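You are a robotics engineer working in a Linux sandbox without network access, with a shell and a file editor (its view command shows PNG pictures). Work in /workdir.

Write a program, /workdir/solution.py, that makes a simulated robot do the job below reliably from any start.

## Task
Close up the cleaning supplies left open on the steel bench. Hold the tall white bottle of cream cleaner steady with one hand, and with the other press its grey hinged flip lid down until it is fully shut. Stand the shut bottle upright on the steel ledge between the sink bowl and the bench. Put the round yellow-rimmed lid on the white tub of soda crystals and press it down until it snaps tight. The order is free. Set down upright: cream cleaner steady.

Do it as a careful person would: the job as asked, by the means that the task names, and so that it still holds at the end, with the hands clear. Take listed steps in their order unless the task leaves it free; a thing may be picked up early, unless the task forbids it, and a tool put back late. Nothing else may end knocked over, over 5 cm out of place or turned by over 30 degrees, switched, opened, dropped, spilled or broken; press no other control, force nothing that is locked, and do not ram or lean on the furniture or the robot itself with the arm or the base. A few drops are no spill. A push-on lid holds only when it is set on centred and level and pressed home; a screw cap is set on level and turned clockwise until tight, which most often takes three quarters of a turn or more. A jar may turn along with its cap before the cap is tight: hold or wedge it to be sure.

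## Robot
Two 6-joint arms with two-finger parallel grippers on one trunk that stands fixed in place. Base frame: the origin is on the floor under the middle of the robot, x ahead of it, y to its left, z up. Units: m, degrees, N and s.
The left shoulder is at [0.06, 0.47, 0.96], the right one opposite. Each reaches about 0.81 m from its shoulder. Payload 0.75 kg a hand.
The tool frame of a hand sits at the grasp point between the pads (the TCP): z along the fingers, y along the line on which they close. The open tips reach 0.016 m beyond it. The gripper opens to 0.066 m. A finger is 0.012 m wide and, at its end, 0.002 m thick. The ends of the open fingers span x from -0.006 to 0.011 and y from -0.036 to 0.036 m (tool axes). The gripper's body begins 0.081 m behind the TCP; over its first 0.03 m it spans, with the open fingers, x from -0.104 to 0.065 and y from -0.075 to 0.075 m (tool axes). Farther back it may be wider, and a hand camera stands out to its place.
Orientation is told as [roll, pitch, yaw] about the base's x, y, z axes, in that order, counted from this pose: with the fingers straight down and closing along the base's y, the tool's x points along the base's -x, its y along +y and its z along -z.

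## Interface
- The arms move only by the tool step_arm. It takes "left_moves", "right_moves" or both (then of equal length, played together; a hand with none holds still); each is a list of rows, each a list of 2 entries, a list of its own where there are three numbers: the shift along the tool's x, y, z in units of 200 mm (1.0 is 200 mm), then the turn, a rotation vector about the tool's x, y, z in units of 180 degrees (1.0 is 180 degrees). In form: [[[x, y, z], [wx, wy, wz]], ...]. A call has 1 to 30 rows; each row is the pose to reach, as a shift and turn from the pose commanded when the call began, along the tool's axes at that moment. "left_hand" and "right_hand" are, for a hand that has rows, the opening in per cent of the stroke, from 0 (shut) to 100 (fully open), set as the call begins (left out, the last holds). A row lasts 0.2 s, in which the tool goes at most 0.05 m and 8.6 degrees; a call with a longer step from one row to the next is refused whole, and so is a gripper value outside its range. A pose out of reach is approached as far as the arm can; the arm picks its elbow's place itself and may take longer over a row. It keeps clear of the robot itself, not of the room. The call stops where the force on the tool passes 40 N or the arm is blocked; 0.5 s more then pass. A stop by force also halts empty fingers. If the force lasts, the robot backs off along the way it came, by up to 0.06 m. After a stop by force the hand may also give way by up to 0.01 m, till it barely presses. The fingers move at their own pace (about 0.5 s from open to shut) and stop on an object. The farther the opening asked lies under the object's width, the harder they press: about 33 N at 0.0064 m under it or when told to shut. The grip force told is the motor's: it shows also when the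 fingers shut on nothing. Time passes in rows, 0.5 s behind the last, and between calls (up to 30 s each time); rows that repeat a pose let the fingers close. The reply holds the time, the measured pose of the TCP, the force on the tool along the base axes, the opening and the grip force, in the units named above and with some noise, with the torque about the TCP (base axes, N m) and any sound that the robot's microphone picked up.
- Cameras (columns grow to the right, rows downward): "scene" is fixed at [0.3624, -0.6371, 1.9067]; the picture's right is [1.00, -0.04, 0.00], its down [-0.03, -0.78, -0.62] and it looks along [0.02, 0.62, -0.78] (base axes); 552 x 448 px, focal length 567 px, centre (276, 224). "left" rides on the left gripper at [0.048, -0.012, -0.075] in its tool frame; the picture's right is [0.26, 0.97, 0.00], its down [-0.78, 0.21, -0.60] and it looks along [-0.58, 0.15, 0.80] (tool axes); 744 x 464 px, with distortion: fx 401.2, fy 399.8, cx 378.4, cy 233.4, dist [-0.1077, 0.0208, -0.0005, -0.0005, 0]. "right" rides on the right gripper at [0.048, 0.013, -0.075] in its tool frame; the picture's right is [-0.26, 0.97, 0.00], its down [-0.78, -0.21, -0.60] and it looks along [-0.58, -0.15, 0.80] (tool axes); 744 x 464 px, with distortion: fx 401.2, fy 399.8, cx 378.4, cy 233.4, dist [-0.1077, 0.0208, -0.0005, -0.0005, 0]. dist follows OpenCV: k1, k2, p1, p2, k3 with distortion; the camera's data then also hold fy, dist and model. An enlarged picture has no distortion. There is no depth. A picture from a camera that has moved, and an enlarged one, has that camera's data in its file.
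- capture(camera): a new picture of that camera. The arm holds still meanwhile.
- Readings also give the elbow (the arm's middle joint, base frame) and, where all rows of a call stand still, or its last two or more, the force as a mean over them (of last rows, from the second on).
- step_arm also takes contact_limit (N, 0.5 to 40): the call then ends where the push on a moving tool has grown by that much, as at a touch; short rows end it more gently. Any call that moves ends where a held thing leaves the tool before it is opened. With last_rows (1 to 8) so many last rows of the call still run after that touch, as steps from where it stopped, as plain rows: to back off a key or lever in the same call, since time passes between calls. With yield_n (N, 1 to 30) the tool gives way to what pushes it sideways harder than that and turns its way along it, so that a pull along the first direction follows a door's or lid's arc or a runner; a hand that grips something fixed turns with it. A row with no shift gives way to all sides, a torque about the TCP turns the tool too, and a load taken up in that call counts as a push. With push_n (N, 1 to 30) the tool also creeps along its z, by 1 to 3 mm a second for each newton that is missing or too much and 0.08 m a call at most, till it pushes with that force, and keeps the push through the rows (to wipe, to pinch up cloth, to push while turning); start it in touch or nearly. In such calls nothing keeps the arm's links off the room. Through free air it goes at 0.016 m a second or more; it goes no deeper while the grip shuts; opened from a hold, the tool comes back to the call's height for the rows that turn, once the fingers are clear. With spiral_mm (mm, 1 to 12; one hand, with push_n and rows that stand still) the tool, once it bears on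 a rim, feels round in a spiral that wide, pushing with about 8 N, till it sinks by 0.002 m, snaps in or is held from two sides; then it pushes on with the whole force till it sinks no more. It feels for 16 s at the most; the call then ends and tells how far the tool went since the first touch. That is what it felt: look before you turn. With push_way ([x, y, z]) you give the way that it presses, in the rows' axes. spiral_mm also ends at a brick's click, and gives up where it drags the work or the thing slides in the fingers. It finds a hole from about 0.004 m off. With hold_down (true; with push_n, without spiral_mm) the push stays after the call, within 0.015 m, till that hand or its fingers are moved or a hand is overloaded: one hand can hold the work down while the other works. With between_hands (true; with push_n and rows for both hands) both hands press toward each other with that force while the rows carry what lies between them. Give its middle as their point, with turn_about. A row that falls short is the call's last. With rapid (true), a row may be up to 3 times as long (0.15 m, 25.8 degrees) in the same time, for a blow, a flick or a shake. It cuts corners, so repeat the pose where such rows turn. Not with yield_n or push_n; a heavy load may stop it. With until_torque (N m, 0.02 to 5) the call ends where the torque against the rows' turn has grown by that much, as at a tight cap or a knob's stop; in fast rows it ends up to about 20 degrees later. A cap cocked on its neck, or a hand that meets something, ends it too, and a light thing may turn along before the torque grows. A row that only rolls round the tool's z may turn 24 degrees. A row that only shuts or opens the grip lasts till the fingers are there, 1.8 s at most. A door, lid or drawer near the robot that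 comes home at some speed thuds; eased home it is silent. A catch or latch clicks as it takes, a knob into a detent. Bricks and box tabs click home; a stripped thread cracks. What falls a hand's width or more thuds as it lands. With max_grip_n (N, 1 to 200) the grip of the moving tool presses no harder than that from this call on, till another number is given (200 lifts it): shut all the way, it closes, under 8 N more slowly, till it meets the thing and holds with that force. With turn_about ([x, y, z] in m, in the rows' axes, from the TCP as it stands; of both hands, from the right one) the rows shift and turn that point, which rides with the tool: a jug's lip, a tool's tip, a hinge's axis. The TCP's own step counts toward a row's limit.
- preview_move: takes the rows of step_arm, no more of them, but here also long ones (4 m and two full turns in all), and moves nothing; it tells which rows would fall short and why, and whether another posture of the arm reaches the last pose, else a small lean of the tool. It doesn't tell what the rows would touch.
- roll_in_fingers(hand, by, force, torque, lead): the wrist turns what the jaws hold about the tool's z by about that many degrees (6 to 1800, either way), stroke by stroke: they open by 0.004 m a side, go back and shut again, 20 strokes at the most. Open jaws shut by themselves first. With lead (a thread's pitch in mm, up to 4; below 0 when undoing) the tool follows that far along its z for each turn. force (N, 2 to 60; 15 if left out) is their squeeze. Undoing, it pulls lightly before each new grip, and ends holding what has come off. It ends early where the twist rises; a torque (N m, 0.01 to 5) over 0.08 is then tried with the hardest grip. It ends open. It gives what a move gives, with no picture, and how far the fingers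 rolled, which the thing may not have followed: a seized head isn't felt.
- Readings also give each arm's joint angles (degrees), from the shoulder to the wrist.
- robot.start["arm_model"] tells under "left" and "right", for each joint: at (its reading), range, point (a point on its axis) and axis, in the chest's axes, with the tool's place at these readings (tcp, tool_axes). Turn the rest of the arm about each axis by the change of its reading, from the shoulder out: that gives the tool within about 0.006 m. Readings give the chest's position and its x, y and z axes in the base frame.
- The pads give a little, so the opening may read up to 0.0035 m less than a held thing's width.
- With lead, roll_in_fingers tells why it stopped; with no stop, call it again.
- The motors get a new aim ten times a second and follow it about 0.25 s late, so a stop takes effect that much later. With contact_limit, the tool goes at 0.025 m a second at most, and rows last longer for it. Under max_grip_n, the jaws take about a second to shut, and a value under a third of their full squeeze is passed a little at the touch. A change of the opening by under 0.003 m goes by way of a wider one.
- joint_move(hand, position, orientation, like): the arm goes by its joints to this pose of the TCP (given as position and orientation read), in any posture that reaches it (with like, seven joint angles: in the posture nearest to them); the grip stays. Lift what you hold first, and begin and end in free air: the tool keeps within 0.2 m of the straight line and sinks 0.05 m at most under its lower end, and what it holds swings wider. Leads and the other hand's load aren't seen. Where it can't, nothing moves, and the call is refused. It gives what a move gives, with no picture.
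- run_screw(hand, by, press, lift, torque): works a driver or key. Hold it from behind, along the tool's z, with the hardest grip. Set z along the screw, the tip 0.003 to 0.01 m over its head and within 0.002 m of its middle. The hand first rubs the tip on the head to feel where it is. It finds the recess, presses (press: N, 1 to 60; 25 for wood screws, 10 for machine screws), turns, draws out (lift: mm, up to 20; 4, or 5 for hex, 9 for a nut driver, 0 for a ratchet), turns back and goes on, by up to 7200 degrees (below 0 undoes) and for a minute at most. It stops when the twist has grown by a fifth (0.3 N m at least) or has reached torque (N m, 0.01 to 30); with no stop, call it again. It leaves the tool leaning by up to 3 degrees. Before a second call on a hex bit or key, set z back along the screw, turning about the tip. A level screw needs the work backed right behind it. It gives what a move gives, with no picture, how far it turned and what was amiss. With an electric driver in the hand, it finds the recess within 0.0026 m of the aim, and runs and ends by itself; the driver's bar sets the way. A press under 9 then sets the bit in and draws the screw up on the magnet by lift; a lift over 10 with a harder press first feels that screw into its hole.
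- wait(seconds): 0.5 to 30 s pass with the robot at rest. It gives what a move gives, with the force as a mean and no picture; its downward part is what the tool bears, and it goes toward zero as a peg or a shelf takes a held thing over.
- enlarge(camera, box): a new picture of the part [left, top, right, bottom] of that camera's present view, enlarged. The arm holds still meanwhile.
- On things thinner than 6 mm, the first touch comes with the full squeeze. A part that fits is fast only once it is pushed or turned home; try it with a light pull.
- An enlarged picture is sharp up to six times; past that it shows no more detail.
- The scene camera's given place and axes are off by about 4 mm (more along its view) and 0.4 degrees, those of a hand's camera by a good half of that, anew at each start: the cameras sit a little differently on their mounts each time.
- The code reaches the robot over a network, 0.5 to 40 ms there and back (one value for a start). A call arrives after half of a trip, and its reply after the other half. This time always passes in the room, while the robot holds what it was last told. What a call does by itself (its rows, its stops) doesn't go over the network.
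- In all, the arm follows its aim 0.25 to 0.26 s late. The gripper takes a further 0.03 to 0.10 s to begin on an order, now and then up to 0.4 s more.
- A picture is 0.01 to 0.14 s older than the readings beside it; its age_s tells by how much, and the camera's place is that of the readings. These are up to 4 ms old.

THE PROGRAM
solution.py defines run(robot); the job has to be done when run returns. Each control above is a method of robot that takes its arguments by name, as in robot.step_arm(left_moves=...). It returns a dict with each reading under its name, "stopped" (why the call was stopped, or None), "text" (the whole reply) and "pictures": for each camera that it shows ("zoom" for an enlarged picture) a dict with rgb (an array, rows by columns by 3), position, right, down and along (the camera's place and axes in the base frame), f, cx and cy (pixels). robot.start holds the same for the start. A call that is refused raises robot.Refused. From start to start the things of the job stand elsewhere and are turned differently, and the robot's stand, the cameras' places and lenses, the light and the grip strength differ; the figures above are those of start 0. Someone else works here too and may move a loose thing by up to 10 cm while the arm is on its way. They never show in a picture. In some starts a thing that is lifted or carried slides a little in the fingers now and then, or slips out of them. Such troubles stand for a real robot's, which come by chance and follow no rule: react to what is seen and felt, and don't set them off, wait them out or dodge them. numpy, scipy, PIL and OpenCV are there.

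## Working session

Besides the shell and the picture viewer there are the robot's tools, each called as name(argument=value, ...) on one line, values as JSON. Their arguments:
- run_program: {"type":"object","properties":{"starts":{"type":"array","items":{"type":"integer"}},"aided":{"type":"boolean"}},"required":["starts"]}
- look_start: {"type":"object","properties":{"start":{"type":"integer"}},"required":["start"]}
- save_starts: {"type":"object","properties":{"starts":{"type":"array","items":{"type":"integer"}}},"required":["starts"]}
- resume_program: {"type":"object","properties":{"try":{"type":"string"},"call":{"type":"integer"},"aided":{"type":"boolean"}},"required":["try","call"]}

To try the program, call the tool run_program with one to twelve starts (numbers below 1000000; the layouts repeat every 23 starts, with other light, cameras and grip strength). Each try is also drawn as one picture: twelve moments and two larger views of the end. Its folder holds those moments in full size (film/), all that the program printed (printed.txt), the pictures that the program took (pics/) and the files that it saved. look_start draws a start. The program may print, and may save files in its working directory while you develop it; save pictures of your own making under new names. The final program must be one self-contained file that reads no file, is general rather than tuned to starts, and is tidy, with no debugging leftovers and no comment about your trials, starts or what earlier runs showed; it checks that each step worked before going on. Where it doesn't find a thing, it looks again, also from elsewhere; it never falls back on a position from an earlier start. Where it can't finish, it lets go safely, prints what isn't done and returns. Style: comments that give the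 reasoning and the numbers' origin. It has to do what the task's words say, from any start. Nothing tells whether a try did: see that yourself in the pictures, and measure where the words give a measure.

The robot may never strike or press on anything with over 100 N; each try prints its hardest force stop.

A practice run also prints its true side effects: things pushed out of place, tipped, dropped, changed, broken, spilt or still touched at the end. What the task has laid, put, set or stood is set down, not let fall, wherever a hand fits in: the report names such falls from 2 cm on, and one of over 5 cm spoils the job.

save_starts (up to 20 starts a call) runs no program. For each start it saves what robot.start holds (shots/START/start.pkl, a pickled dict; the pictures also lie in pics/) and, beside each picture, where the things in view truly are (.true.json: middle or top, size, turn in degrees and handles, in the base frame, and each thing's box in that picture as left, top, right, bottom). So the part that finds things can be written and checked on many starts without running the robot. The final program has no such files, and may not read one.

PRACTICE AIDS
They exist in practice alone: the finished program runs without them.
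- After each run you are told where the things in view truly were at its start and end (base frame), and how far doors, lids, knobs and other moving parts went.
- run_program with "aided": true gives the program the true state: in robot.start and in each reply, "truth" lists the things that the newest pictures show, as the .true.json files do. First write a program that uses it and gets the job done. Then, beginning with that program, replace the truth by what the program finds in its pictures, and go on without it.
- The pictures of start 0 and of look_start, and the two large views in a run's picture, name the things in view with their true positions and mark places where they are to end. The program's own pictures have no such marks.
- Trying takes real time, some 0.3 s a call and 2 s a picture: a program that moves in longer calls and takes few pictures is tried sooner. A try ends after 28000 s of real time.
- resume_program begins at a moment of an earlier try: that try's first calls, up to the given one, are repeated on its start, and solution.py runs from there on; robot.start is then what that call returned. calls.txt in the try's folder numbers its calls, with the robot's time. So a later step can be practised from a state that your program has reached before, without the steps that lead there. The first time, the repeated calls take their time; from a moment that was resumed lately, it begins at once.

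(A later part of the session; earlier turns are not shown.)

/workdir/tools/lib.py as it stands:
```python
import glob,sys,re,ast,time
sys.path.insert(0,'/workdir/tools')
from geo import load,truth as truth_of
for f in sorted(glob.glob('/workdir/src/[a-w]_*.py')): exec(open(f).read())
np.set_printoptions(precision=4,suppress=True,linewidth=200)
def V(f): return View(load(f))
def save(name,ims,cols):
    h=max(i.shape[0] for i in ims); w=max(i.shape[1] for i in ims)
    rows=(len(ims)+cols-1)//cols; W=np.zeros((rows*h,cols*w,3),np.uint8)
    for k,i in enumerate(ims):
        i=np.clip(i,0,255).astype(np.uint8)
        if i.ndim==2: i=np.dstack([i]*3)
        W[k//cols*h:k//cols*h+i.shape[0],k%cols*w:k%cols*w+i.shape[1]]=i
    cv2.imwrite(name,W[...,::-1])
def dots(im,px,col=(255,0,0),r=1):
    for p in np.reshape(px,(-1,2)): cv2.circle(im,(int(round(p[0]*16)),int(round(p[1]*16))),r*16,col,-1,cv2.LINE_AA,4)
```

```bash
cd /workdir && cat src/h_bottle.py src/z_main.py
```

```text
# ---------------------------------------------------------------- the bottle

COLLAR_GRIP = np.array([0.002, 0.0, 0.006])         # where the collar's middle is held, in tool axes
HOLDING_DIP = np.radians(20)                        # any steeper, the fingers meet the flip lid
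PRESSING_DIPS = np.radians([28, 24, 20, 16])        # flatter reaches farther; at 12 the finger lies flat
HANDS_APART = np.radians(52)                        # least azimuth of each hand when both are at the cap
BOTTLE_LOAD = np.radians([0, -0.85, -0.55, 0, -0.5, 0])     # measured extra lag of the joints
CARRY_HEIGHT = 0.016                                # a bottle that slips from here stays standing
CARRY_SPEED = 0.05
HINGES = np.radians(np.arange(0, 360, 7.5))         # the bearings and openings of the flip lid that are tried
OPENINGS = np.radians([0, 10, 20, 30, 40, 50, 60, 75, 90])


def see_collar(arm, expected):
    """The picture, the collar's middle and its axis."""
    view = arm.look()
    found = find_collar(view, expected[2], 0.45, expected)
    if found is None:
        raise Trouble(f"the {arm.side} camera does not see the bottle's cap")
    log("  collar", arm.side, found[0], "in tool", np.round(1000 * arm.axes.T @ (found[0] - arm.p), 1))  #dbg
    return view, *found


def look_out(arm, azimuth, radius):
    """Points the hand outward from its shoulder, from over the height of the bottle."""
    azimuth = np.radians(azimuth)
    arm.move(SHOULDER[arm.side] + radius * heading(azimuth) + 0.27 * UP, tool_axes(azimuth, np.radians(32)),
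             speed=0.25, opening=STROKE)


def search_bottle(left):
    """Roughly where the cap is."""
    for azimuth, radius in ((-52, 0.28), (-64, 0.3), (-38, 0.3), (-22, 0.3), (-76, 0.32), (-52, 0.38)):
        look_out(left, azimuth, radius)
        found = find_collar(left.look(), BENCH_TOP + COLLAR_OVER_FOOT, 0.7)
        log("search", azimuth, found and found[0])  #dbg
        if found is not None:
            return found[0]
    raise Trouble("no standing bottle is to be seen")


def azimuth_to(arm, collar):
    """Straight out from the shoulder, but leaving room for the other hand at the cap."""
    azimuth = bearing(collar - SHOULDER[arm.side])
    return max(azimuth, HANDS_APART) if arm.side == "right" else min(azimuth, -HANDS_APART)


def face_collar(arm, collar, azimuth):
    """Brings the open hand to 0.16 m from the cap and returns the collar as seen from there."""
    for aside in (0.0, 0.02, -0.02, 0.0):
        expected = np.r_[collar[:2], BENCH_TOP + COLLAR_OVER_FOOT]
        arm.move(expected + turn(azimuth * UP) @ [-0.16, aside, 0.04], tool_axes(azimuth, PRESSING_DIPS[0]),
                 speed=0.2, opening=STROKE)
        with contextlib.suppress(Trouble):
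            collar = see_collar(arm, expected)[1]
            if np.linalg.norm((collar - expected)[:2]) < 0.04:
                return collar
    raise Trouble("the bottle is not where it was")


def close_in(arm, collar, axes):
    """Looks at the cap from 55 mm before the grip. Its width tells the distance, and a thing
    behind it can make it look wider: so it looks from a step aside, too, till two views agree."""
    sightings = []
    for aside in (0.0, 0.012, -0.012, 0.02, -0.02):
        arm.move(collar - axes @ (COLLAR_GRIP + [0, -aside, 0.055]), axes, speed=0.08)
        with contextlib.suppress(Trouble):
            view, seen, up = see_collar(arm, collar)
            for other in sightings:
                if np.linalg.norm(seen - other) < 0.003:
                    return view, (seen + other) / 2, up
            sightings.append(seen)
            if np.linalg.norm(seen - collar) > 0.02:        # moved, or seen wrong from afar
                collar = seen
    if len(sightings) < 3:
        raise Trouble(f"the {arm.side} camera does not see the bottle's cap from near by")
    return view, np.median(sightings, axis=0), up


def holds_collar(arm):
    return 0.027 < arm.width < 0.036


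def grip_collar(arm, collar, axes):
    arm.move(collar - axes @ (COLLAR_GRIP + [0, 0, 0.015]), axes, speed=0.08)
    view, seen, _ = see_collar(arm, collar)
    if np.linalg.norm(seen - collar) > 0.015:
        raise Trouble("the bottle has been moved")
    ray = unit(seen - view.eye)
    arm.move(seen + ray * (ray @ (collar - seen)) - axes @ COLLAR_GRIP, axes, speed=0.04, within=0.002)
    arm.grip(0.0, rows=4)
    say(arm, "grip")  #dbg
    if not holds_collar(arm):
        raise Trouble("the fingers missed the bottle's collar")


def back_off(arm, distance=0.1):
    """Opens the hand and draws it back along its fingers."""
    arm.relax()
    arm.grip(STROKE, rows=3)
    arm.move(arm.p - distance * arm.axes[:, 2], speed=0.1)


def reach_for_bottle(left, collar):
    """Closes in on the collar with the arm pointing straight at it, as it carries best."""
    azimuth = bearing(collar - SHOULDER[left.side])
    return close_in(left, face_collar(left, collar, azimuth), tool_axes(azimuth, HOLDING_DIP))


def set_bottle_down(arm, height):
    """Lowers the held bottle till it stands, from about this height of the hand on, and lets go."""
    for depth in (0.012, 0.024, 0.036):
        if not holds_collar(arm):
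            break
        goal = np.r_[arm.p[:2], height - depth]
        arm.follow([(goal, arm.axes)], speed=0.025)
        say(arm, "down", height - depth)  #dbg
        if arm.p[2] > goal[2] + 0.006:
            break
    back_off(arm, 0.075)


def carry_bottle(arm, way, ledge):
    """Carries the held bottle low through these places, stands it at the last and lets go."""
    start, held = arm.pose

    def pose(place):
        axes = turn([0, 0, bearing(place - SHOULDER[arm.side]) - bearing(held[:, 2])]) @ held
        return np.r_[(place - axes @ COLLAR_GRIP)[:2], start[2] + CARRY_HEIGHT], axes

    def surface(y):
        return LEDGE_TOP if y > ledge[1] - LEDGE_TO_JOINT + 0.03 else BENCH_TOP

    arm.load = BOTTLE_LOAD
    try:
        for leg in [(start + CARRY_HEIGHT * UP, held), *map(pose, way)]:
            for _ in range(4):
                # After a stop the arm has sagged: lift again before going on.
                lift = [(np.r_[arm.p[:2], leg[0][2]], arm.axes)] if arm.stopped else []
                arrived = arm.follow(lift + [leg], CARRY_SPEED, learn=0.5)
                say(arm, "carry", round(1000 * (arm.p[2] - start[2])))  #dbg
                if not holds_collar(arm):
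                    raise Trouble("the bottle slipped out of the fingers")
                if arrived and abs(arm.p[2] - leg[0][2]) < 0.005:
                    break
            if not arrived:
                raise Trouble(f"the bottle met something: {arm.stopped}")
    finally:
        set_bottle_down(arm, start[2] + surface(arm.p[1]) - surface(start[1]))


def pressing_axes(right, collar, spare=0.0):
    """The steepest hand that reaches over the cap and `spare` farther, or None."""
    azimuth = azimuth_to(right, collar)
    beyond = np.r_[(collar + (0.02 + spare) * heading(azimuth))[:2], BENCH_TOP + COLLAR_OVER_FOOT + 0.08]
    hands = (tool_axes(azimuth, dip) for dip in PRESSING_DIPS)
    return next((axes for axes in hands if right.reaches(beyond, axes)), None)


def bring_in_reach(left, right, collar, front, ledge):
    """Moves a bottle that the right hand can't reach to the nearest free place where it can."""
    right.move(*right.home, speed=0.25)
    watch = Watch(left.robot, left)
    watch.find_tub()
    joint = ledge[1] - LEDGE_TO_JOINT
    shifts = np.mgrid[-0.35:0.05:0.01, -0.35:0.01:0.01, 0:1].reshape(3, -1).T
    for shift in sorted(shifts, key=np.linalg.norm):
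        # The bottle's foot reaches 0.042 m from its axis; 0.03 m more allow for what is seen wrong.
        # The dish rack takes up the bench from 0.33 m behind its edge.
        place = collar + shift
        path = collar + np.linspace(0.3, 1, 8)[:, None] * shift
        if (0.072 < place[0] - front < 0.258 and place[1] < joint - 0.05
                and np.linalg.norm((path - watch.tub)[:, :2], axis=1).min() > RIM_RADIUS + 0.072
                and pressing_axes(right, place, spare=0.02) is not None):
            log("bring to", place, "tub", watch.tub)  #dbg
            off_ledge = [np.r_[place[0], collar[1:]]] if collar[1] > joint else []
            _, collar, _ = reach_for_bottle(left, collar)
            grip_collar(left, collar, left.axes)
            carry_bottle(left, off_ledge + [place], ledge)
            return place
    raise Trouble("there is no free place where both hands reach the bottle")


def press_flip_lid(right, shut, axes, hinge):
    """Presses the flip lid down to where the hand is at `shut`. True if it got there."""
    # Pressed from straight above, a lid this far open may fall back: sweep it over from the hinge's side.
    back = heading(hinge)
    right.move(shut + 0.03 * back + 0.03 * UP, axes, speed=0.08, within=0.002)
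    right.follow([(shut - 0.004 * back, axes)], speed=0.03)
    say(right, "swept")  #dbg
    for depth in (0.008, 0.014, 0.02):              # the arm gives about 1 mm for each newton
        right.follow([(shut - 0.004 * back - depth * UP, axes)], speed=0.02)
        say(right, "pressed", round(1000 * (right.p[2] - shut[2]), 1))  #dbg
        if "click" in right.heard or right.stopped:
            break
    home = abs(right.p[2] - shut[2]) < 0.005
    right.move(shut + 0.02 * UP, axes, speed=0.06)
    return home


def shut_flip_lid(left, right, front, ledge):
    """Holds the bottle by its collar with the left hand and presses the flip lid shut with the
    right. Ends with the left hand still holding it."""
    collar = search_bottle(left)
    collar = face_collar(left, collar, azimuth_to(left, collar))
    if pressing_axes(right, collar) is None:
        collar = bring_in_reach(left, right, collar, front, ledge)
        collar = face_collar(left, collar, azimuth_to(left, collar))
    holding, pressing = tool_axes(azimuth_to(left, collar), HOLDING_DIP), pressing_axes(right, collar, spare=-0.01)
    if pressing is None:
        raise Trouble("the bottle stands out of the right hand's reach")

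    # Each hand's readings are off in their own way, so each measures the cap for itself. The right
    # one does so first: its open fingers would be in the way of the left ones.
    azimuth = azimuth_to(right, collar)
    view, cap, up = close_in(right, face_collar(right, collar, azimuth), pressing)
    if np.linalg.norm((cap - collar)[:2]) > 0.045:
        raise Trouble("the bottle has been moved")
    scores = flip_lid_scores(view, cap, up, HINGES, OPENINGS)
    shut = cap + (HINGE[1] + CUP_SPAN[1]) * UP - pressing @ TIP_CORNER
    waiting = shut - 0.07 * heading(azimuth) + 0.035 * UP
    right.move(waiting, pressing, opening=0.0)

    before, (view, collar, up) = collar, close_in(left, collar, holding)
    if np.linalg.norm(collar - before) > 0.03:
        raise Trouble("the bottle has been moved")
    scores += flip_lid_scores(view, collar, up, HINGES, OPENINGS)
    hinge, opening = np.unravel_index(scores.argmax(), scores.shape)
    log("hinge", np.degrees(wrap(HINGES[hinge])).round(), "open", np.degrees(OPENINGS[opening]).round(), scores.max().round(2), "dip", np.degrees(np.arcsin(-pressing[2, 2])).round())  #dbg
    grip_collar(left, collar, holding)
    right.heard = ""
    home = press_flip_lid(right, shut, pressing, HINGES[hinge])
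    right.move(waiting - 0.06 * heading(azimuth), pressing)
    # A catch that had taken before gives no click.
    if "click" not in right.heard and not (OPENINGS[opening] == 0 and home):
        raise Trouble("the flip lid did not click shut")


def stand_on_ledge(left, ledge):
    """Takes the bottle, held or not, to the ledge and checks that it stands there. Returns whether
    it is still shut: fingers that slide up the collar could catch the flip lid."""
    # The side toward the bench has the more room; 0.68 m is as far as the arm carries well.
    goal = ledge + [0, -0.005, COLLAR_OVER_FOOT]
    goal[0] = min(goal[0], SHOULDER["left"][0] + np.sqrt(0.68 ** 2 - (goal - SHOULDER["left"])[1] ** 2))

    def in_place(collar):
        return abs(collar[1] - goal[1]) < 0.03 and abs(collar[0] - goal[0]) < 0.05

    if not holds_collar(left):
        view, collar, up = reach_for_bottle(left, search_bottle(left))
        if not in_place(collar):
            grip_collar(left, collar, left.axes)
    if holds_collar(left):
        # First across to the ledge, then along it: the dish rack stands in the corner between.
        carry_bottle(left, [np.r_[min(left.p[0], goal[0]), goal[1:]], goal], ledge)
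        view, collar, up = close_in(left, goal, left.axes)
    opening = OPENINGS[flip_lid_scores(view, collar, up, HINGES, OPENINGS).max(0).argmax()]
    log("stands", np.round(1000 * (collar - goal)), up, np.degrees(opening)); tell(left.robot, "bottle", "flip lid", cam="left")  #dbg
    left.move(left.p - 0.03 * left.axes[:, 2], speed=0.1)
    if not in_place(collar) or up[2] < np.cos(0.25):                # the hand's own tilt is in doubt by 0.15
        raise Trouble("the bottle does not stand upright on the ledge")
    return opening < np.radians(15)


def look_for_ledge(robot, left, front):
    """The ledge in the scene camera, or else in the left hand's; that hand has to be empty."""
    look_out(left, -52, 0.28)                       # clear of the lines that are looked for
    ledge = find_ledge(View(robot.capture(camera="scene")["pictures"]["scene"]), front, 0.012)
    if ledge is None:
        left.move(*left.home, speed=0.25)
        left.move([front + 0.08, 0.29, 1.06], tool_axes(np.radians(-25), np.radians(65)), opening=0.0)
        ledge = find_ledge(left.look(), front, 0.1)
        left.move(*left.home, opening=STROKE)
    log("ledge", ledge)  #dbg
    if ledge is None:
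        raise Trouble("the ledge is not to be seen")
    return ledge


# ---------------------------------------------------------------- the job

class Bench:
    """The x of the bench's front edge and the middle of the ledge, once they have been seen."""

    def __init__(self):
        self.front = self.ledge = None
        self.corrected = False

    def correct_front(self, edge):
        # A hand tilted by 8 degrees sees the edge 45 mm off. Later sightings have the lid in the
        # way; they count only where they keep it farther from falling off.
        if edge is not None and not self.corrected and abs(edge - self.front) < 0.045:
            self.front, self.corrected = edge, True
        elif edge is not None and 0 < edge - self.front < 0.012:
            self.front = edge


class Job:
    """The steps, each of which begins by looking, so that it can be begun anew after a failure."""

    def __init__(self, robot):
        self.robot = robot
        self.left, self.right = Arm(robot, "left"), Arm(robot, "right")
        self.watch, self.bench = Watch(robot, self.left), Bench()
        self.flip_lid_shut = False

    def persist(self, step, tries, recover=None):
        """Tries a step, and makes the hands safe after each failure. True if it worked."""
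        for _ in range(tries):
            try:
                step()
                return True
            except (Trouble, self.robot.Refused, ValueError) as trouble:    # the last: a fit without data
                print(f"{step.__name__}: {trouble}")
                log(f"TROUBLE {step.__name__}: {trouble!r}")  #dbg
            if recover is not None:
                self.persist(recover, 1)
        return False

    def close_bottle(self):
        left, right, bench = self.left, self.right, self.bench
        if bench.front is None:
            bench.front = look_for_front(self.robot, right)
        if bench.ledge is None:
            bench.ledge = look_for_ledge(self.robot, left, bench.front)
        if not self.flip_lid_shut:
            shut_flip_lid(left, right, bench.front, bench.ledge)
            self.flip_lid_shut = True
        if not stand_on_ledge(left, bench.ledge):
            self.flip_lid_shut = False
            raise Trouble("the flip lid has come open again")

    def close_tub(self):
        right, watch, bench = self.right, self.watch, self.bench
        if bench.front is None:
            bench.front = look_for_front(self.robot, right)
        right.move(*right.home, speed=0.25)
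        if not watch.lid_lies_on_tub():
            watch.find_tub()
            lid = slide_to_edge(right, bench, watch.tub)
            lay_lid_on_tub(right, watch, pinch_lid(right, lid, bench))
        seat_and_press_lid(right, watch)

    def park_right(self):
        """Up and back first, since it may stand among things."""
        right = self.right
        if gap(right.pose, right.home)[0] > 0.02:
            right.move(np.r_[right.p[:2], max(right.p[2] + 0.02, 1.1)])
            right.move(right.p + 0.05 * unit((SHOULDER["right"] - right.p) * [1, 1, 0]))
        right.move(*right.home, speed=0.25, opening=STROKE)

    def park_left(self):
        self.left.move(*self.left.home, speed=0.25, opening=STROKE)

    def leave_bottle(self):
        self.persist(self.park_right, 1)
        back_off(self.left, 0.075)


def run(robot):
    job, missing = Job(robot), []
    if not job.persist(job.close_bottle, 6, job.leave_bottle):
        missing += [] if job.flip_lid_shut else ["the bottle's flip lid is not shut"]
        missing += ["the bottle has not been stood on the ledge"]
    job.persist(job.park_left, 2)
    if not job.persist(job.close_tub, 5, job.park_right):
        missing += ["the tub is not closed"]
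    job.persist(job.park_right, 2)
    job.persist(job.park_left, 2)
    print("Not done: " + "; ".join(missing) if missing else "All done.")
```

```bash
cd /workdir && cat src/i_close.py; cat src/x_dbg.py; cat /tmp/common.py; cat /tmp/t7.py
```

```text
# ---------------------------------------------------------------- the tub's lid

# The lid is wider than the gripper opens, and flat on top. So it is slid till it juts out over the
# bench's edge and is pinched there, one finger over its rim and one under.
INSET = 0.023                                       # of its middle; the edge is rounded for 0.008 m
BITE = 0.021                                        # this deep, its skirt hooks behind the lower pad
SET_BACK = BITE + 0.006                             # laid this far off centre, the finger clears the tub


class Watch:
    """A camera that stands still and sees the tub, and the lid at it, in enlarged pictures."""

    def __init__(self, robot, left):
        self.robot, self.left = robot, left
        self.cameras = ["scene", "left"]            # in the order in which they are tried
        self.camera = self.wide = self.tub = self.level = None
        self.pushed = np.zeros(3)                   # how far nudges at the lid have slid the tub

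    def find_tub(self):
        for self.camera in self.cameras:
            if self.camera == "scene":
                if self.search(0.007):
                    return
            # Aimed a second time, at the tub itself, the hand's camera has all of it in view.
            elif self.aim_and_search(TUB_REGION) and self.aim_and_search(self.tub):
                return
        raise Trouble("the open tub is not to be seen")

    def aim_and_search(self, place):
        """The left camera sees best at 15 degrees over the line of the fingers."""
        stand = np.array([0.28, 0.14, 1.25])
        way = unit(place - TUB_HEIGHT / 2 * UP - stand)
        self.left.move(stand, tool_axes(bearing(way), np.arcsin(-way[2]) + np.radians(15)), speed=0.25)
        return self.search(0.1)

    def search(self, spread):
        self.wide = View(self.robot.capture(camera=self.camera)["pictures"][self.camera])
        return any(self.measure(place, spread) for _, place in spot_tubs(self.wide, TUB_REGION, 0.25, 0.0015))

    def enlarged(self, place, reach=0.1):
        half = max(reach * self.wide.focal[0] / np.linalg.norm(place - self.wide.eye), self.wide.size[1] / 12)
        pixel = np.clip(self.wide.pixels(place - 0.025 * UP), half, self.wide.size - half)
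        box = [int(x) for x in np.r_[pixel - half, pixel + half]]
        return View(self.robot.enlarge(camera=self.camera, box=box)["pictures"]["zoom"])

    def measure(self, place, spread):
        """Finds the open tub's rim near this place. It is level, which corrects the camera's tilt."""
        view = self.enlarged(place)
        score, place = spot_tubs(view, place, 0.02, 0.001)[0]
        found = fit_tub(view, place, spread)
        log("tub", round(score, 2), found)  #dbg
        if found is None or score < 0.6 or abs(found[0][2] - place[2]) > 0.06:      # other things score under 0.45
            return False
        self.tub, self.level = found[0], levelled(found[1]).T
        return True

    def sight(self, place, reach):
        """The likeliest place of the tub within reach of this one: its score, the place and the lid."""
        view = self.enlarged(place, reach + 0.08)
        view.turn(self.level, self.tub)
        lid = find_lid(view, place[2] + 0.01, UP, 0.2)
        if lid is not None:
            hide_lid(view, *lid[:2])

        def credit(at):
            """A lid that lies on the tub hides its rim and a stripe, but speaks for the place itself."""
            return 0.3 * (lid is not None and np.linalg.norm(lid[0] - at) < 0.04 and lid[0][2] - at[2] < 0.015)

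        tubs = [(credit(place), place)]
        tubs += [(score + credit(at), at) for score, at in
                 spot_tubs(view, place, reach, 0.0003 + reach / 100, covered=True) if score > 0.15]
        log("  sight", reach, [(round(s, 2), np.round(1000 * (at - self.tub))[:2]) for s, at in tubs[1:]])  #dbg
        return *max(tubs, key=lambda tub: tub[0]), lid

    def lid(self):
        """The lid's label from the middle of the rim, and its normal; None if it isn't at the tub.
        Keeps track of the tub, too."""
        score, place, lid = self.sight(self.tub, 0.02)
        if score < 0.45:                            # half hidden, or moved
            elsewhere = self.sight(self.sight(self.tub, 0.13)[1], 0.02)
            if elsewhere[0] > max(0.35, score + 0.05):
                score, place, lid = elsewhere
        if score < 0.2:
            raise Trouble("the tub is no longer to be seen")
        if np.linalg.norm(place - self.tub) > 0.004:            # half hidden, it is seen to 3 mm
            self.tub = place
        log("  watch: lid", lid and (np.round(1000 * (lid[0] - self.tub), 1), np.degrees(lid[1][:2]).round(1), lid[2]))  #dbg
        tell(self.robot, "lid", "tub")  #dbg
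        return None if lid is None else (lid[0] - self.tub, lid[1])

    def lid_lies_on_tub(self):
        with contextlib.suppress(Trouble):
            seen = self.tub is not None and self.lid()
            return bool(seen) and np.linalg.norm(seen[0]) < 0.05
        return False


def see_lid(arm, height, normal=UP):
    """The lid from the hand, or None. The hand's tilt is read wrong by some degrees, which the
    lid's known normal shows: returns the corrected middle, that error and the corrected view."""
    view = arm.look()
    found = find_lid(view, height, normal)
    if found is None:
        return None
    error = levelled(found[1]) @ levelled(normal).T
    view.turn(error.T, arm.p)
    log("  lid", arm.p + error.T @ (found[0] - arm.p), np.degrees(found[1][:2]).round(1), found[2])  #dbg
    return arm.p + error.T @ (found[0] - arm.p), error, view


def survey(arm, x=0.27, y=-0.3):
    """Points the right camera down at the front of the bench, from above all that stands on it."""
    arm.move([x, y, 1.13], tool_axes(np.radians(15), np.radians(107)), speed=0.25, opening=STROKE)


def look_for_front(robot, arm):
    """The x of the bench's front edge."""
    for y in (-0.33, -0.42):
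        survey(arm, y=y)
        front = find_edge(arm.look(), y, 0.12)
        if front is not None:
            return front
    front = find_edge(View(robot.capture(camera="scene")["pictures"]["scene"]), -0.05, 0.012)
    if front is None:
        raise Trouble("the bench's edge is not to be seen")
    return front


def look_for_lid(arm, bench):
    """The lid on the bench. It shows the hand's tilt and the height of the bench, and with those
    the front edge is seen more truly."""
    for x, y in ((0.27, -0.3), (0.27, -0.22), (0.27, -0.4), (0.35, -0.32), (0.25, -0.14)):
        survey(arm, x, y)
        seen = see_lid(arm, BENCH_TOP + LABEL_OVER_SKIRT)
        if seen is not None and abs(seen[0][2] - BENCH_TOP) < 0.04:
            lid, _, view = seen
            view.eye = view.eye + (BENCH_TOP + LABEL_OVER_SKIRT - lid[2]) * UP
            bench.correct_front(find_edge(view, lid[1], 0.12))
            return lid
    raise Trouble("the tub's lid is not to be seen on the bench")


def hover_over_lid(arm, lid, normal=UP, azimuth=None, steepest=75):
    """Looks at the lid from near by, with the fingers as steep as the arm can work there. Returns
    its middle, in the hand's own readings, and axes that put both fingertips at one height."""
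    for aside in (0.0, 0.02, -0.02):
        out = heading(bearing(lid - SHOULDER[arm.side]) if azimuth is None else azimuth)
        for dip in range(steepest, 30, -10):
            axes = tool_axes(bearing(out), np.radians(dip))
            place = lid - axes @ [-0.025, aside, 0.12]
            if arm.reaches(place, axes) and arm.reaches(lid + 0.06 * out + 0.05 * UP, axes):
                break
        arm.move(place, axes, speed=0.2, opening=STROKE)
        seen = see_lid(arm, lid[2], normal)
        if seen is not None:
            before, lid = lid, seen[0]
            if np.linalg.norm(lid - before) < 0.04:
                return lid, turn(turn_of(seen[1]) @ out * out) @ axes
    raise Trouble("the tub's lid is not where it was")


def drag_lid(arm, lid, axes, shift):
    """Slides the lid with a fingertip on its top. That needs no room beside it, but the tip slips."""
    top = lid + TOP_OVER_LABEL * UP - axes @ TIP_CORNER
    arm.move(top + 0.02 * UP, axes, opening=0.0)
    arm.follow([(top - 0.007 * UP, axes)], speed=0.03)
    say(arm, "touch", round(1000 * (arm.p[2] - top[2]), 1))  #dbg
    # Aiming 5 mm under the touch keeps some 6 N on it.
    arm.follow([(arm.p - 0.005 * UP + shift, axes)], speed=0.05)
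    say(arm, "dragged")  #dbg
    arm.move(arm.p + 0.04 * UP, axes)


def shove_lid(arm, lid, axes, shift, height, opening):
    """Pushes the lid by its rim, with the fingertips at this height. Parted, they keep it on course."""
    way = unit(shift)
    reach = np.sqrt(LID_RADIUS ** 2 - (opening / 2) ** 2) + 0.005
    touch = np.r_[(lid - reach * way)[:2], height] - axes @ TIP_MIDDLE
    arm.move(touch - 0.016 * way + 0.035 * UP, axes, opening=opening)
    arm.move(touch - 0.016 * way, axes, speed=0.04)
    arm.move(touch + shift, axes, speed=0.025 + 0.2 * np.linalg.norm(shift))
    say(arm, "shoved", np.round(1000 * shift))  #dbg
    arm.move(touch + shift - 0.01 * way, axes, speed=0.05)
    arm.move(arm.p + 0.04 * UP, axes)


def way_to_edge(lid, front, tub):
    """The shift that takes the lid to the edge and past the tub, and whether the hand has room to
    push it from behind."""
    def room(shift, behind, needed):
        path = lid + np.linspace(0, 1, 12)[:, None] * shift - behind * unit(shift)
        return np.linalg.norm((path - tub)[:, :2], axis=1).min() - needed

    slants = sorted(np.linspace(-0.7, 0.7, 15), key=abs)
    shifts = [(front + INSET - lid[0]) * np.array([1, slant, 0]) for slant in slants]
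    # The gripper's rail is 0.15 m wide and passes at the height of the rim.
    rooms = [(min(room(shift, 0, LID_RADIUS + RIM_RADIUS), 0.03),
              min(room(shift, 0.045, 0.075 + RIM_RADIUS), 0.015)) for shift in shifts]
    best = int(np.argmax([min(lid_room - 0.015, hand_room) for lid_room, hand_room in rooms]))
    if min(rooms[best]) < -0.008:
        return shifts[int(np.argmax([lid_room for lid_room, _ in rooms]))], False
    return shifts[best], True


def slide_to_edge(arm, bench, tub):
    """Slides the lid till it juts out over the edge; returns where it then lies."""
    for _ in range(6):
        lid = look_for_lid(arm, bench)
        log("inset", round(1000 * (lid[0] - bench.front)))  #dbg
        tell(arm.robot, "lid", "tub", cam="right")  #dbg
        if lid[0] - bench.front < INSET + 0.006:
            return lid
        shift, from_behind = way_to_edge(lid, bench.front, tub)
        near, axes = hover_over_lid(arm, lid, azimuth=bearing(-shift) if from_behind else None)
        if np.linalg.norm((near - lid)[:2]) > 0.025:
            continue                                # it has been moved meanwhile
        if from_behind:
            shove_lid(arm, near, axes, shift, near[2] - LABEL_OVER_SKIRT / 2, 0.04)
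        else:
            drag_lid(arm, near, axes, shift * min(1, 0.06 / np.linalg.norm(shift)))
    raise Trouble("the tub's lid would not slide to the edge")


def holds_lid(arm):
    return 0.002 < arm.width < 0.015


def sight_from_side(arm, lid, ahead, axes):
    """The lid's middle as the hand sees it when about to pinch, and the error in the hand's tilt.
    In this posture the readings are off in another way, by up to 35 mm, and the camera looks to
    the left of the fingers: so the first look is taken with the hand swung to the right."""
    sighted = False
    for aside, swing in ((0.045, -0.17), (0.012, 0.0), (0.03, -0.08), (0.0, -0.1)):
        arm.move(lid - 0.095 * ahead + aside * np.cross(ahead, UP) + 0.04 * UP, turn(swing * UP) @ axes)
        seen = see_lid(arm, lid[2])
        if seen is None:
            continue
        if np.linalg.norm((seen[0] - lid)[:2]) > (0.015 if sighted else 0.06):
            break
        if sighted:
            return seen[:2]
        lid, sighted = seen[0], True
    raise Trouble("the tub's lid is not where it was")


def pinch_lid(arm, lid, bench):
    """Pinches the jutting rim. Returns the hand's axes that will hold the lid level."""
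    # The wrist needs 0.24 m of room from the shoulder's axis; the hand comes as square as that allows.
    for azimuth in np.radians([-10, -15, -20, -25, -30, -35, -40]):
        ahead = heading(azimuth)
        if np.linalg.norm((lid - 0.25 * ahead - SHOULDER[arm.side])[:2]) > 0.24:
            break
    # Sloping by 18 degrees, the hand's body stays clear of the robot's own table.
    axes = tool_axes(azimuth, np.radians(18), -np.pi / 2)
    arm.move(lid - 0.1 * ahead + 0.12 * UP, axes, speed=0.2, opening=STROKE)
    lid, error = sight_from_side(arm, lid, ahead, axes)
    pinch = lid - (LID_RADIUS - BITE) * ahead - (LABEL_OVER_SKIRT - 0.005) * UP - axes @ TIP_MIDDLE
    arm.move(pinch - (BITE + 0.023) * ahead + 0.01 * UP, error @ axes, opening=0.036)
    arm.move(pinch - (BITE + 0.013) * ahead, error @ axes, speed=0.05, within=0.002)
    if arm.follow([(pinch, error @ axes)], speed=0.03) and (pinch - arm.p) @ ahead < 0.007:
        say(arm, "at rim", np.round(1000 * (arm.p - pinch), 1))  #dbg
        arm.grip(0.0, rows=5)
        say(arm, "pinched")  #dbg
    else:                                           # the fingers have met the bench: it is nearer than it seemed
        bench.front -= 0.005
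    if not holds_lid(arm):
        arm.grip(0.036, rows=4)
        arm.move(pinch - 0.05 * ahead, speed=0.04)
        raise Trouble("the fingers missed the lid's rim")
    return error @ tool_axes(azimuth, 0.0, -np.pi / 2)


def carry_lid(arm, poses, speed):
    for _ in range(3):
        arrived = arm.follow(poses, speed)
        if not holds_lid(arm):
            raise Trouble("the lid slipped out of the fingers")
        if arrived:
            return
        poses = poses[-1:]
    raise Trouble(f"the lid met something: {arm.stopped}")


def bring_lid_over_tub(arm, watch, high):
    """Carries the lid at this height till it is over the tub, wherever that now stands."""
    level = arm.axes
    for _ in range(3):
        tub = watch.tub
        # Turned to the left, the hand reaches farther.
        for swing in np.radians(np.arange(0, 90, 10)):
            axes = turn(swing * UP) @ level
            over = np.r_[(tub - (SET_BACK + LID_RADIUS - BITE + TIP) * axes[:, 2])[:2], high]
            if bearing(axes[:, 2]) > -0.2 and arm.reaches(over + [0.04, 0.04, 0], axes):
                break
        carry_lid(arm, [(over, axes)], 0.12)
        watch.lid()
        if np.linalg.norm(watch.tub - tub) < 0.015:
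            return
    raise Trouble("the tub does not stay in one place")


def lower_lid(arm, watch):
    """Steers the pinched lid down onto the rim by what the watching camera sees."""
    level = arm.axes
    ahead = unit(level[:, 2] * [1, 1, 0])
    for clearance in (0.028, 0.016, 0.016, 0.016, None):
        seen = watch.lid()
        if seen is None:
            watch.cameras.reverse()                 # glare may hide it from this one
            raise Trouble("the held lid is not to be seen over the tub")
        offset, normal = seen
        # It droops by some 10 degrees, and comes to rest where its skirt crosses the rim.
        height = (offset + SET_BACK / 2 * levelled(normal) @ ahead)[2] - LABEL_OVER_SKIRT
        miss = (offset + SET_BACK * ahead) * [1, 1, 0]
        log("  gap", round(1000 * height, 1), "miss", np.round(1000 * miss, 1))  #dbg
        if clearance is None or height < 0.022 and np.linalg.norm(miss) < 0.003:
            break
        if np.linalg.norm(miss) > 0.02:             # too far to the side to sink at the same time
            clearance = max(height, 0.035)
        carry_lid(arm, [(arm.p - miss + (clearance - height) * UP, level)], 0.04)
    if np.linalg.norm(miss) > 0.007:
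        raise Trouble("the lid could not be brought over the tub")
    carry_lid(arm, [(arm.p - miss - height * UP, level)], 0.02)
    say(arm, "laid")  #dbg


def lay_lid_on_tub(arm, watch, level):
    """Lays the pinched lid on the rim, a little short of the middle; failing that, back where it was."""
    ahead = unit(level[:, 2] * [1, 1, 0])
    start, pinched = arm.pose
    # 50 mm over the rim, its drooping far side still clears it.
    high = start[2] + TUB_HEIGHT + 0.05
    # Inward first, so that it is over the bench and not over its edge.
    way_up = [(start + 0.025 * UP, pinched), (start + 0.05 * (ahead + UP), pinched),
              (np.r_[(start + 0.075 * ahead)[:2], high], level)]
    try:
        carry_lid(arm, way_up, 0.1)
        say(arm, "lifted")  #dbg
        bring_lid_over_tub(arm, watch, high)
        lower_lid(arm, watch)
    except Trouble:
        if holds_lid(arm):
            arm.follow([(np.r_[arm.p[:2], high], arm.axes), *way_up[::-1], (start + 0.006 * ahead, pinched)], 0.08)
        raise
    finally:
        # The lid's near side sinks with the lower finger, which then has to pass under its skirt.
        for opening in (0.02, 0.035, 0.05, STROKE):
            arm.grip(opening, rows=1)
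        back = -0.05 * unit(arm.axes[:, 2] * [1, 1, 0])
        arm.move(arm.p + back - 0.005 * UP, speed=0.05)
        arm.move(np.r_[arm.p[:2], high + 0.04])


def nudge_lid(arm, place, offset, normal):
    """Off centre, the lid hangs down on the side where it juts out. Pushed from there, its skirt
    guides it round the rim; the last 7 mm only bend the arm or slide the tub along."""
    way, off = -unit(offset * [1, 1, 0] / 0.008 + normal * [1, 1, 0] / 0.1), np.linalg.norm(offset[:2])
    # Parted fingers keep it on course over a long way, but they have to face that way.
    parted = off > 0.015 and way @ unit((place - SHOULDER[arm.side]) * [1, 1, 0]) > 0.1
    # Its low side has to rise as it goes. Steeper fingers overhang and hold it down, so that it jams.
    lid, axes = hover_over_lid(arm, place, normal, bearing(way) if parted else None, steepest=60)
    height = lid[2] - LID_RADIUS * np.arccos(normal[2]) - LABEL_OVER_SKIRT + 0.003
    shove_lid(arm, lid, axes, (off + 0.007) * way, height, 0.03 if parted else 0.0)


def press_lid(arm, place, normal):
    """Presses on the lid's middle, harder step by step up to some 35 N, till it snaps."""
    lid, axes = hover_over_lid(arm, place, normal)
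    top = lid + TOP_OVER_LABEL * UP - axes @ TIP_CORNER
    arm.move(top + 0.02 * UP, axes, opening=0.0)
    for depth in (0.012, 0.02, 0.028):
        arm.follow([(top - depth * UP, axes)], speed=0.025)
        say(arm, "press")  #dbg
        if "snap" in arm.heard or arm.stopped:
            break
    arm.move(top + 0.06 * UP, axes, speed=0.08)


def seat_and_press_lid(arm, watch):
    """Nudges the laid lid till it drops over the rim, and presses it home."""
    presses, nudged_from = 0, None
    for _ in range(8):
        arm.move(*arm.home, speed=0.25)             # out of the watching camera's way
        seen = watch.lid()
        if nudged_from is not None:
            watch.pushed += watch.tub - nudged_from
        if seen is None or np.linalg.norm(seen[0]) > 0.05:
            raise Trouble("the lid does not lie on the tub")
        offset, normal = seen
        tilt, off = np.arccos(normal[2]), np.linalg.norm(offset[:2])
        # Where its skirt stands on the rim, it is tilted by 4 degrees or more.
        seated = tilt < 0.035 and off < 0.012
        # Seated and twice pressed in full, it is home even if the snap went unheard.
        if "snap" in arm.heard and off < 0.015 or seated and presses >= 2:
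            return
        # Only a skirt that hangs over the rim takes the tub along.
        slid = nudged_from is not None and np.linalg.norm(watch.tub - nudged_from) > 0.006
        if seated or not presses and (off < 0.003 or slid and off < 0.012):
            presses, nudged_from = presses + 1, None
            press_lid(arm, watch.tub + offset, normal)
        elif np.linalg.norm(watch.pushed) < 0.03:
            presses, nudged_from = 0, watch.tub
            nudge_lid(arm, watch.tub + offset, offset, normal)
        else:
            raise Trouble("more nudges at the lid would push the tub out of its place")
    raise Trouble("the lid did not snap onto the tub")


np.set_printoptions(precision=4,suppress=True,linewidth=200)
import pickle
D=np.radians
def log(*x):
    with open('log.txt','a') as f: print(*x,file=f)
def truth(reply): return {t['name']:t for t in reply.get('truth',[])}
def say(a,tag='',*more):
    log(tag,a.side,a.p,'c-p',np.round((a.command[0]-a.p)*1000),'F',a.force.round(),'w',a.width,'q',np.round(np.degrees(a.q)),a.stopped or '',a.heard,*more)
def tell(robot,*names,cam='scene'):
    if 'truth' not in robot.start: return
    T=truth(robot.capture(camera=cam))
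    for k,t in T.items():
        if any(k.endswith(n) for n in names) and not (k.endswith('flip lid') and 'flip lid' not in names): log('      TRUE',k,{k:v for k,v in t.items() if k in('centre','tilt','now')})



def revive(robot, side='right'):
    r=robot.capture(camera=side)
    robot.start.update({k:v for k,v in r.items() if k!='truth'})
    return Arm(robot,side)
def peek(robot,a,tag):
    r=robot.capture(camera=a.side)
    t=truth(r).get('lid') or truth(robot.capture(camera='scene')).get('lid')
    log(tag,a.p,'w',a.width,'F',a.force,{k:v for k,v in (t or {}).items() if k in('centre','tilt','turn','yaw')})
exec(open('/workdir/tools/lib.py').read())
def log(*a): pass
out=[]
for d in sorted(glob.glob('/workdir/runs/04[02378]_start*')):
    L=open(d+'/log.txt').read()
    w=re.search(r'^laid.* w (\S+)',L,re.M)
    z=sorted(glob.glob(d+'/pics/*_zoom.png'))
    res=[]
    for f in z[1:7]:
        v=V(f)
        lid=find_lid(v,1.02,UP,.2)
        if lid is None or lid[1][0]<0.08: continue
        ax=levelled(lid[1]); g=np.mgrid[-.045:.045:.0005,-.045:.045:.0005]
        pts=lid[0]+g[0,...,None]*ax[:,0]+g[1,...,None]*ax[:,1]
        c=sample(v.rgb,v.pixels(pts)); r=np.hypot(*g)
        white=np.median(c[r<.038],axis=0)
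        dark=(c[...,2]<.4*white[2])&(c[...,2]/white[2]<1.6*c[...,0]/white[0])&(r<.045)
        dark=ndimage.binary_opening(dark,iterations=2)
        if dark.any(): res.append(round(58-1000*r[dark].min(),1))
    print(d[-11:],w and w[1],res[:1],res[-1:])
```

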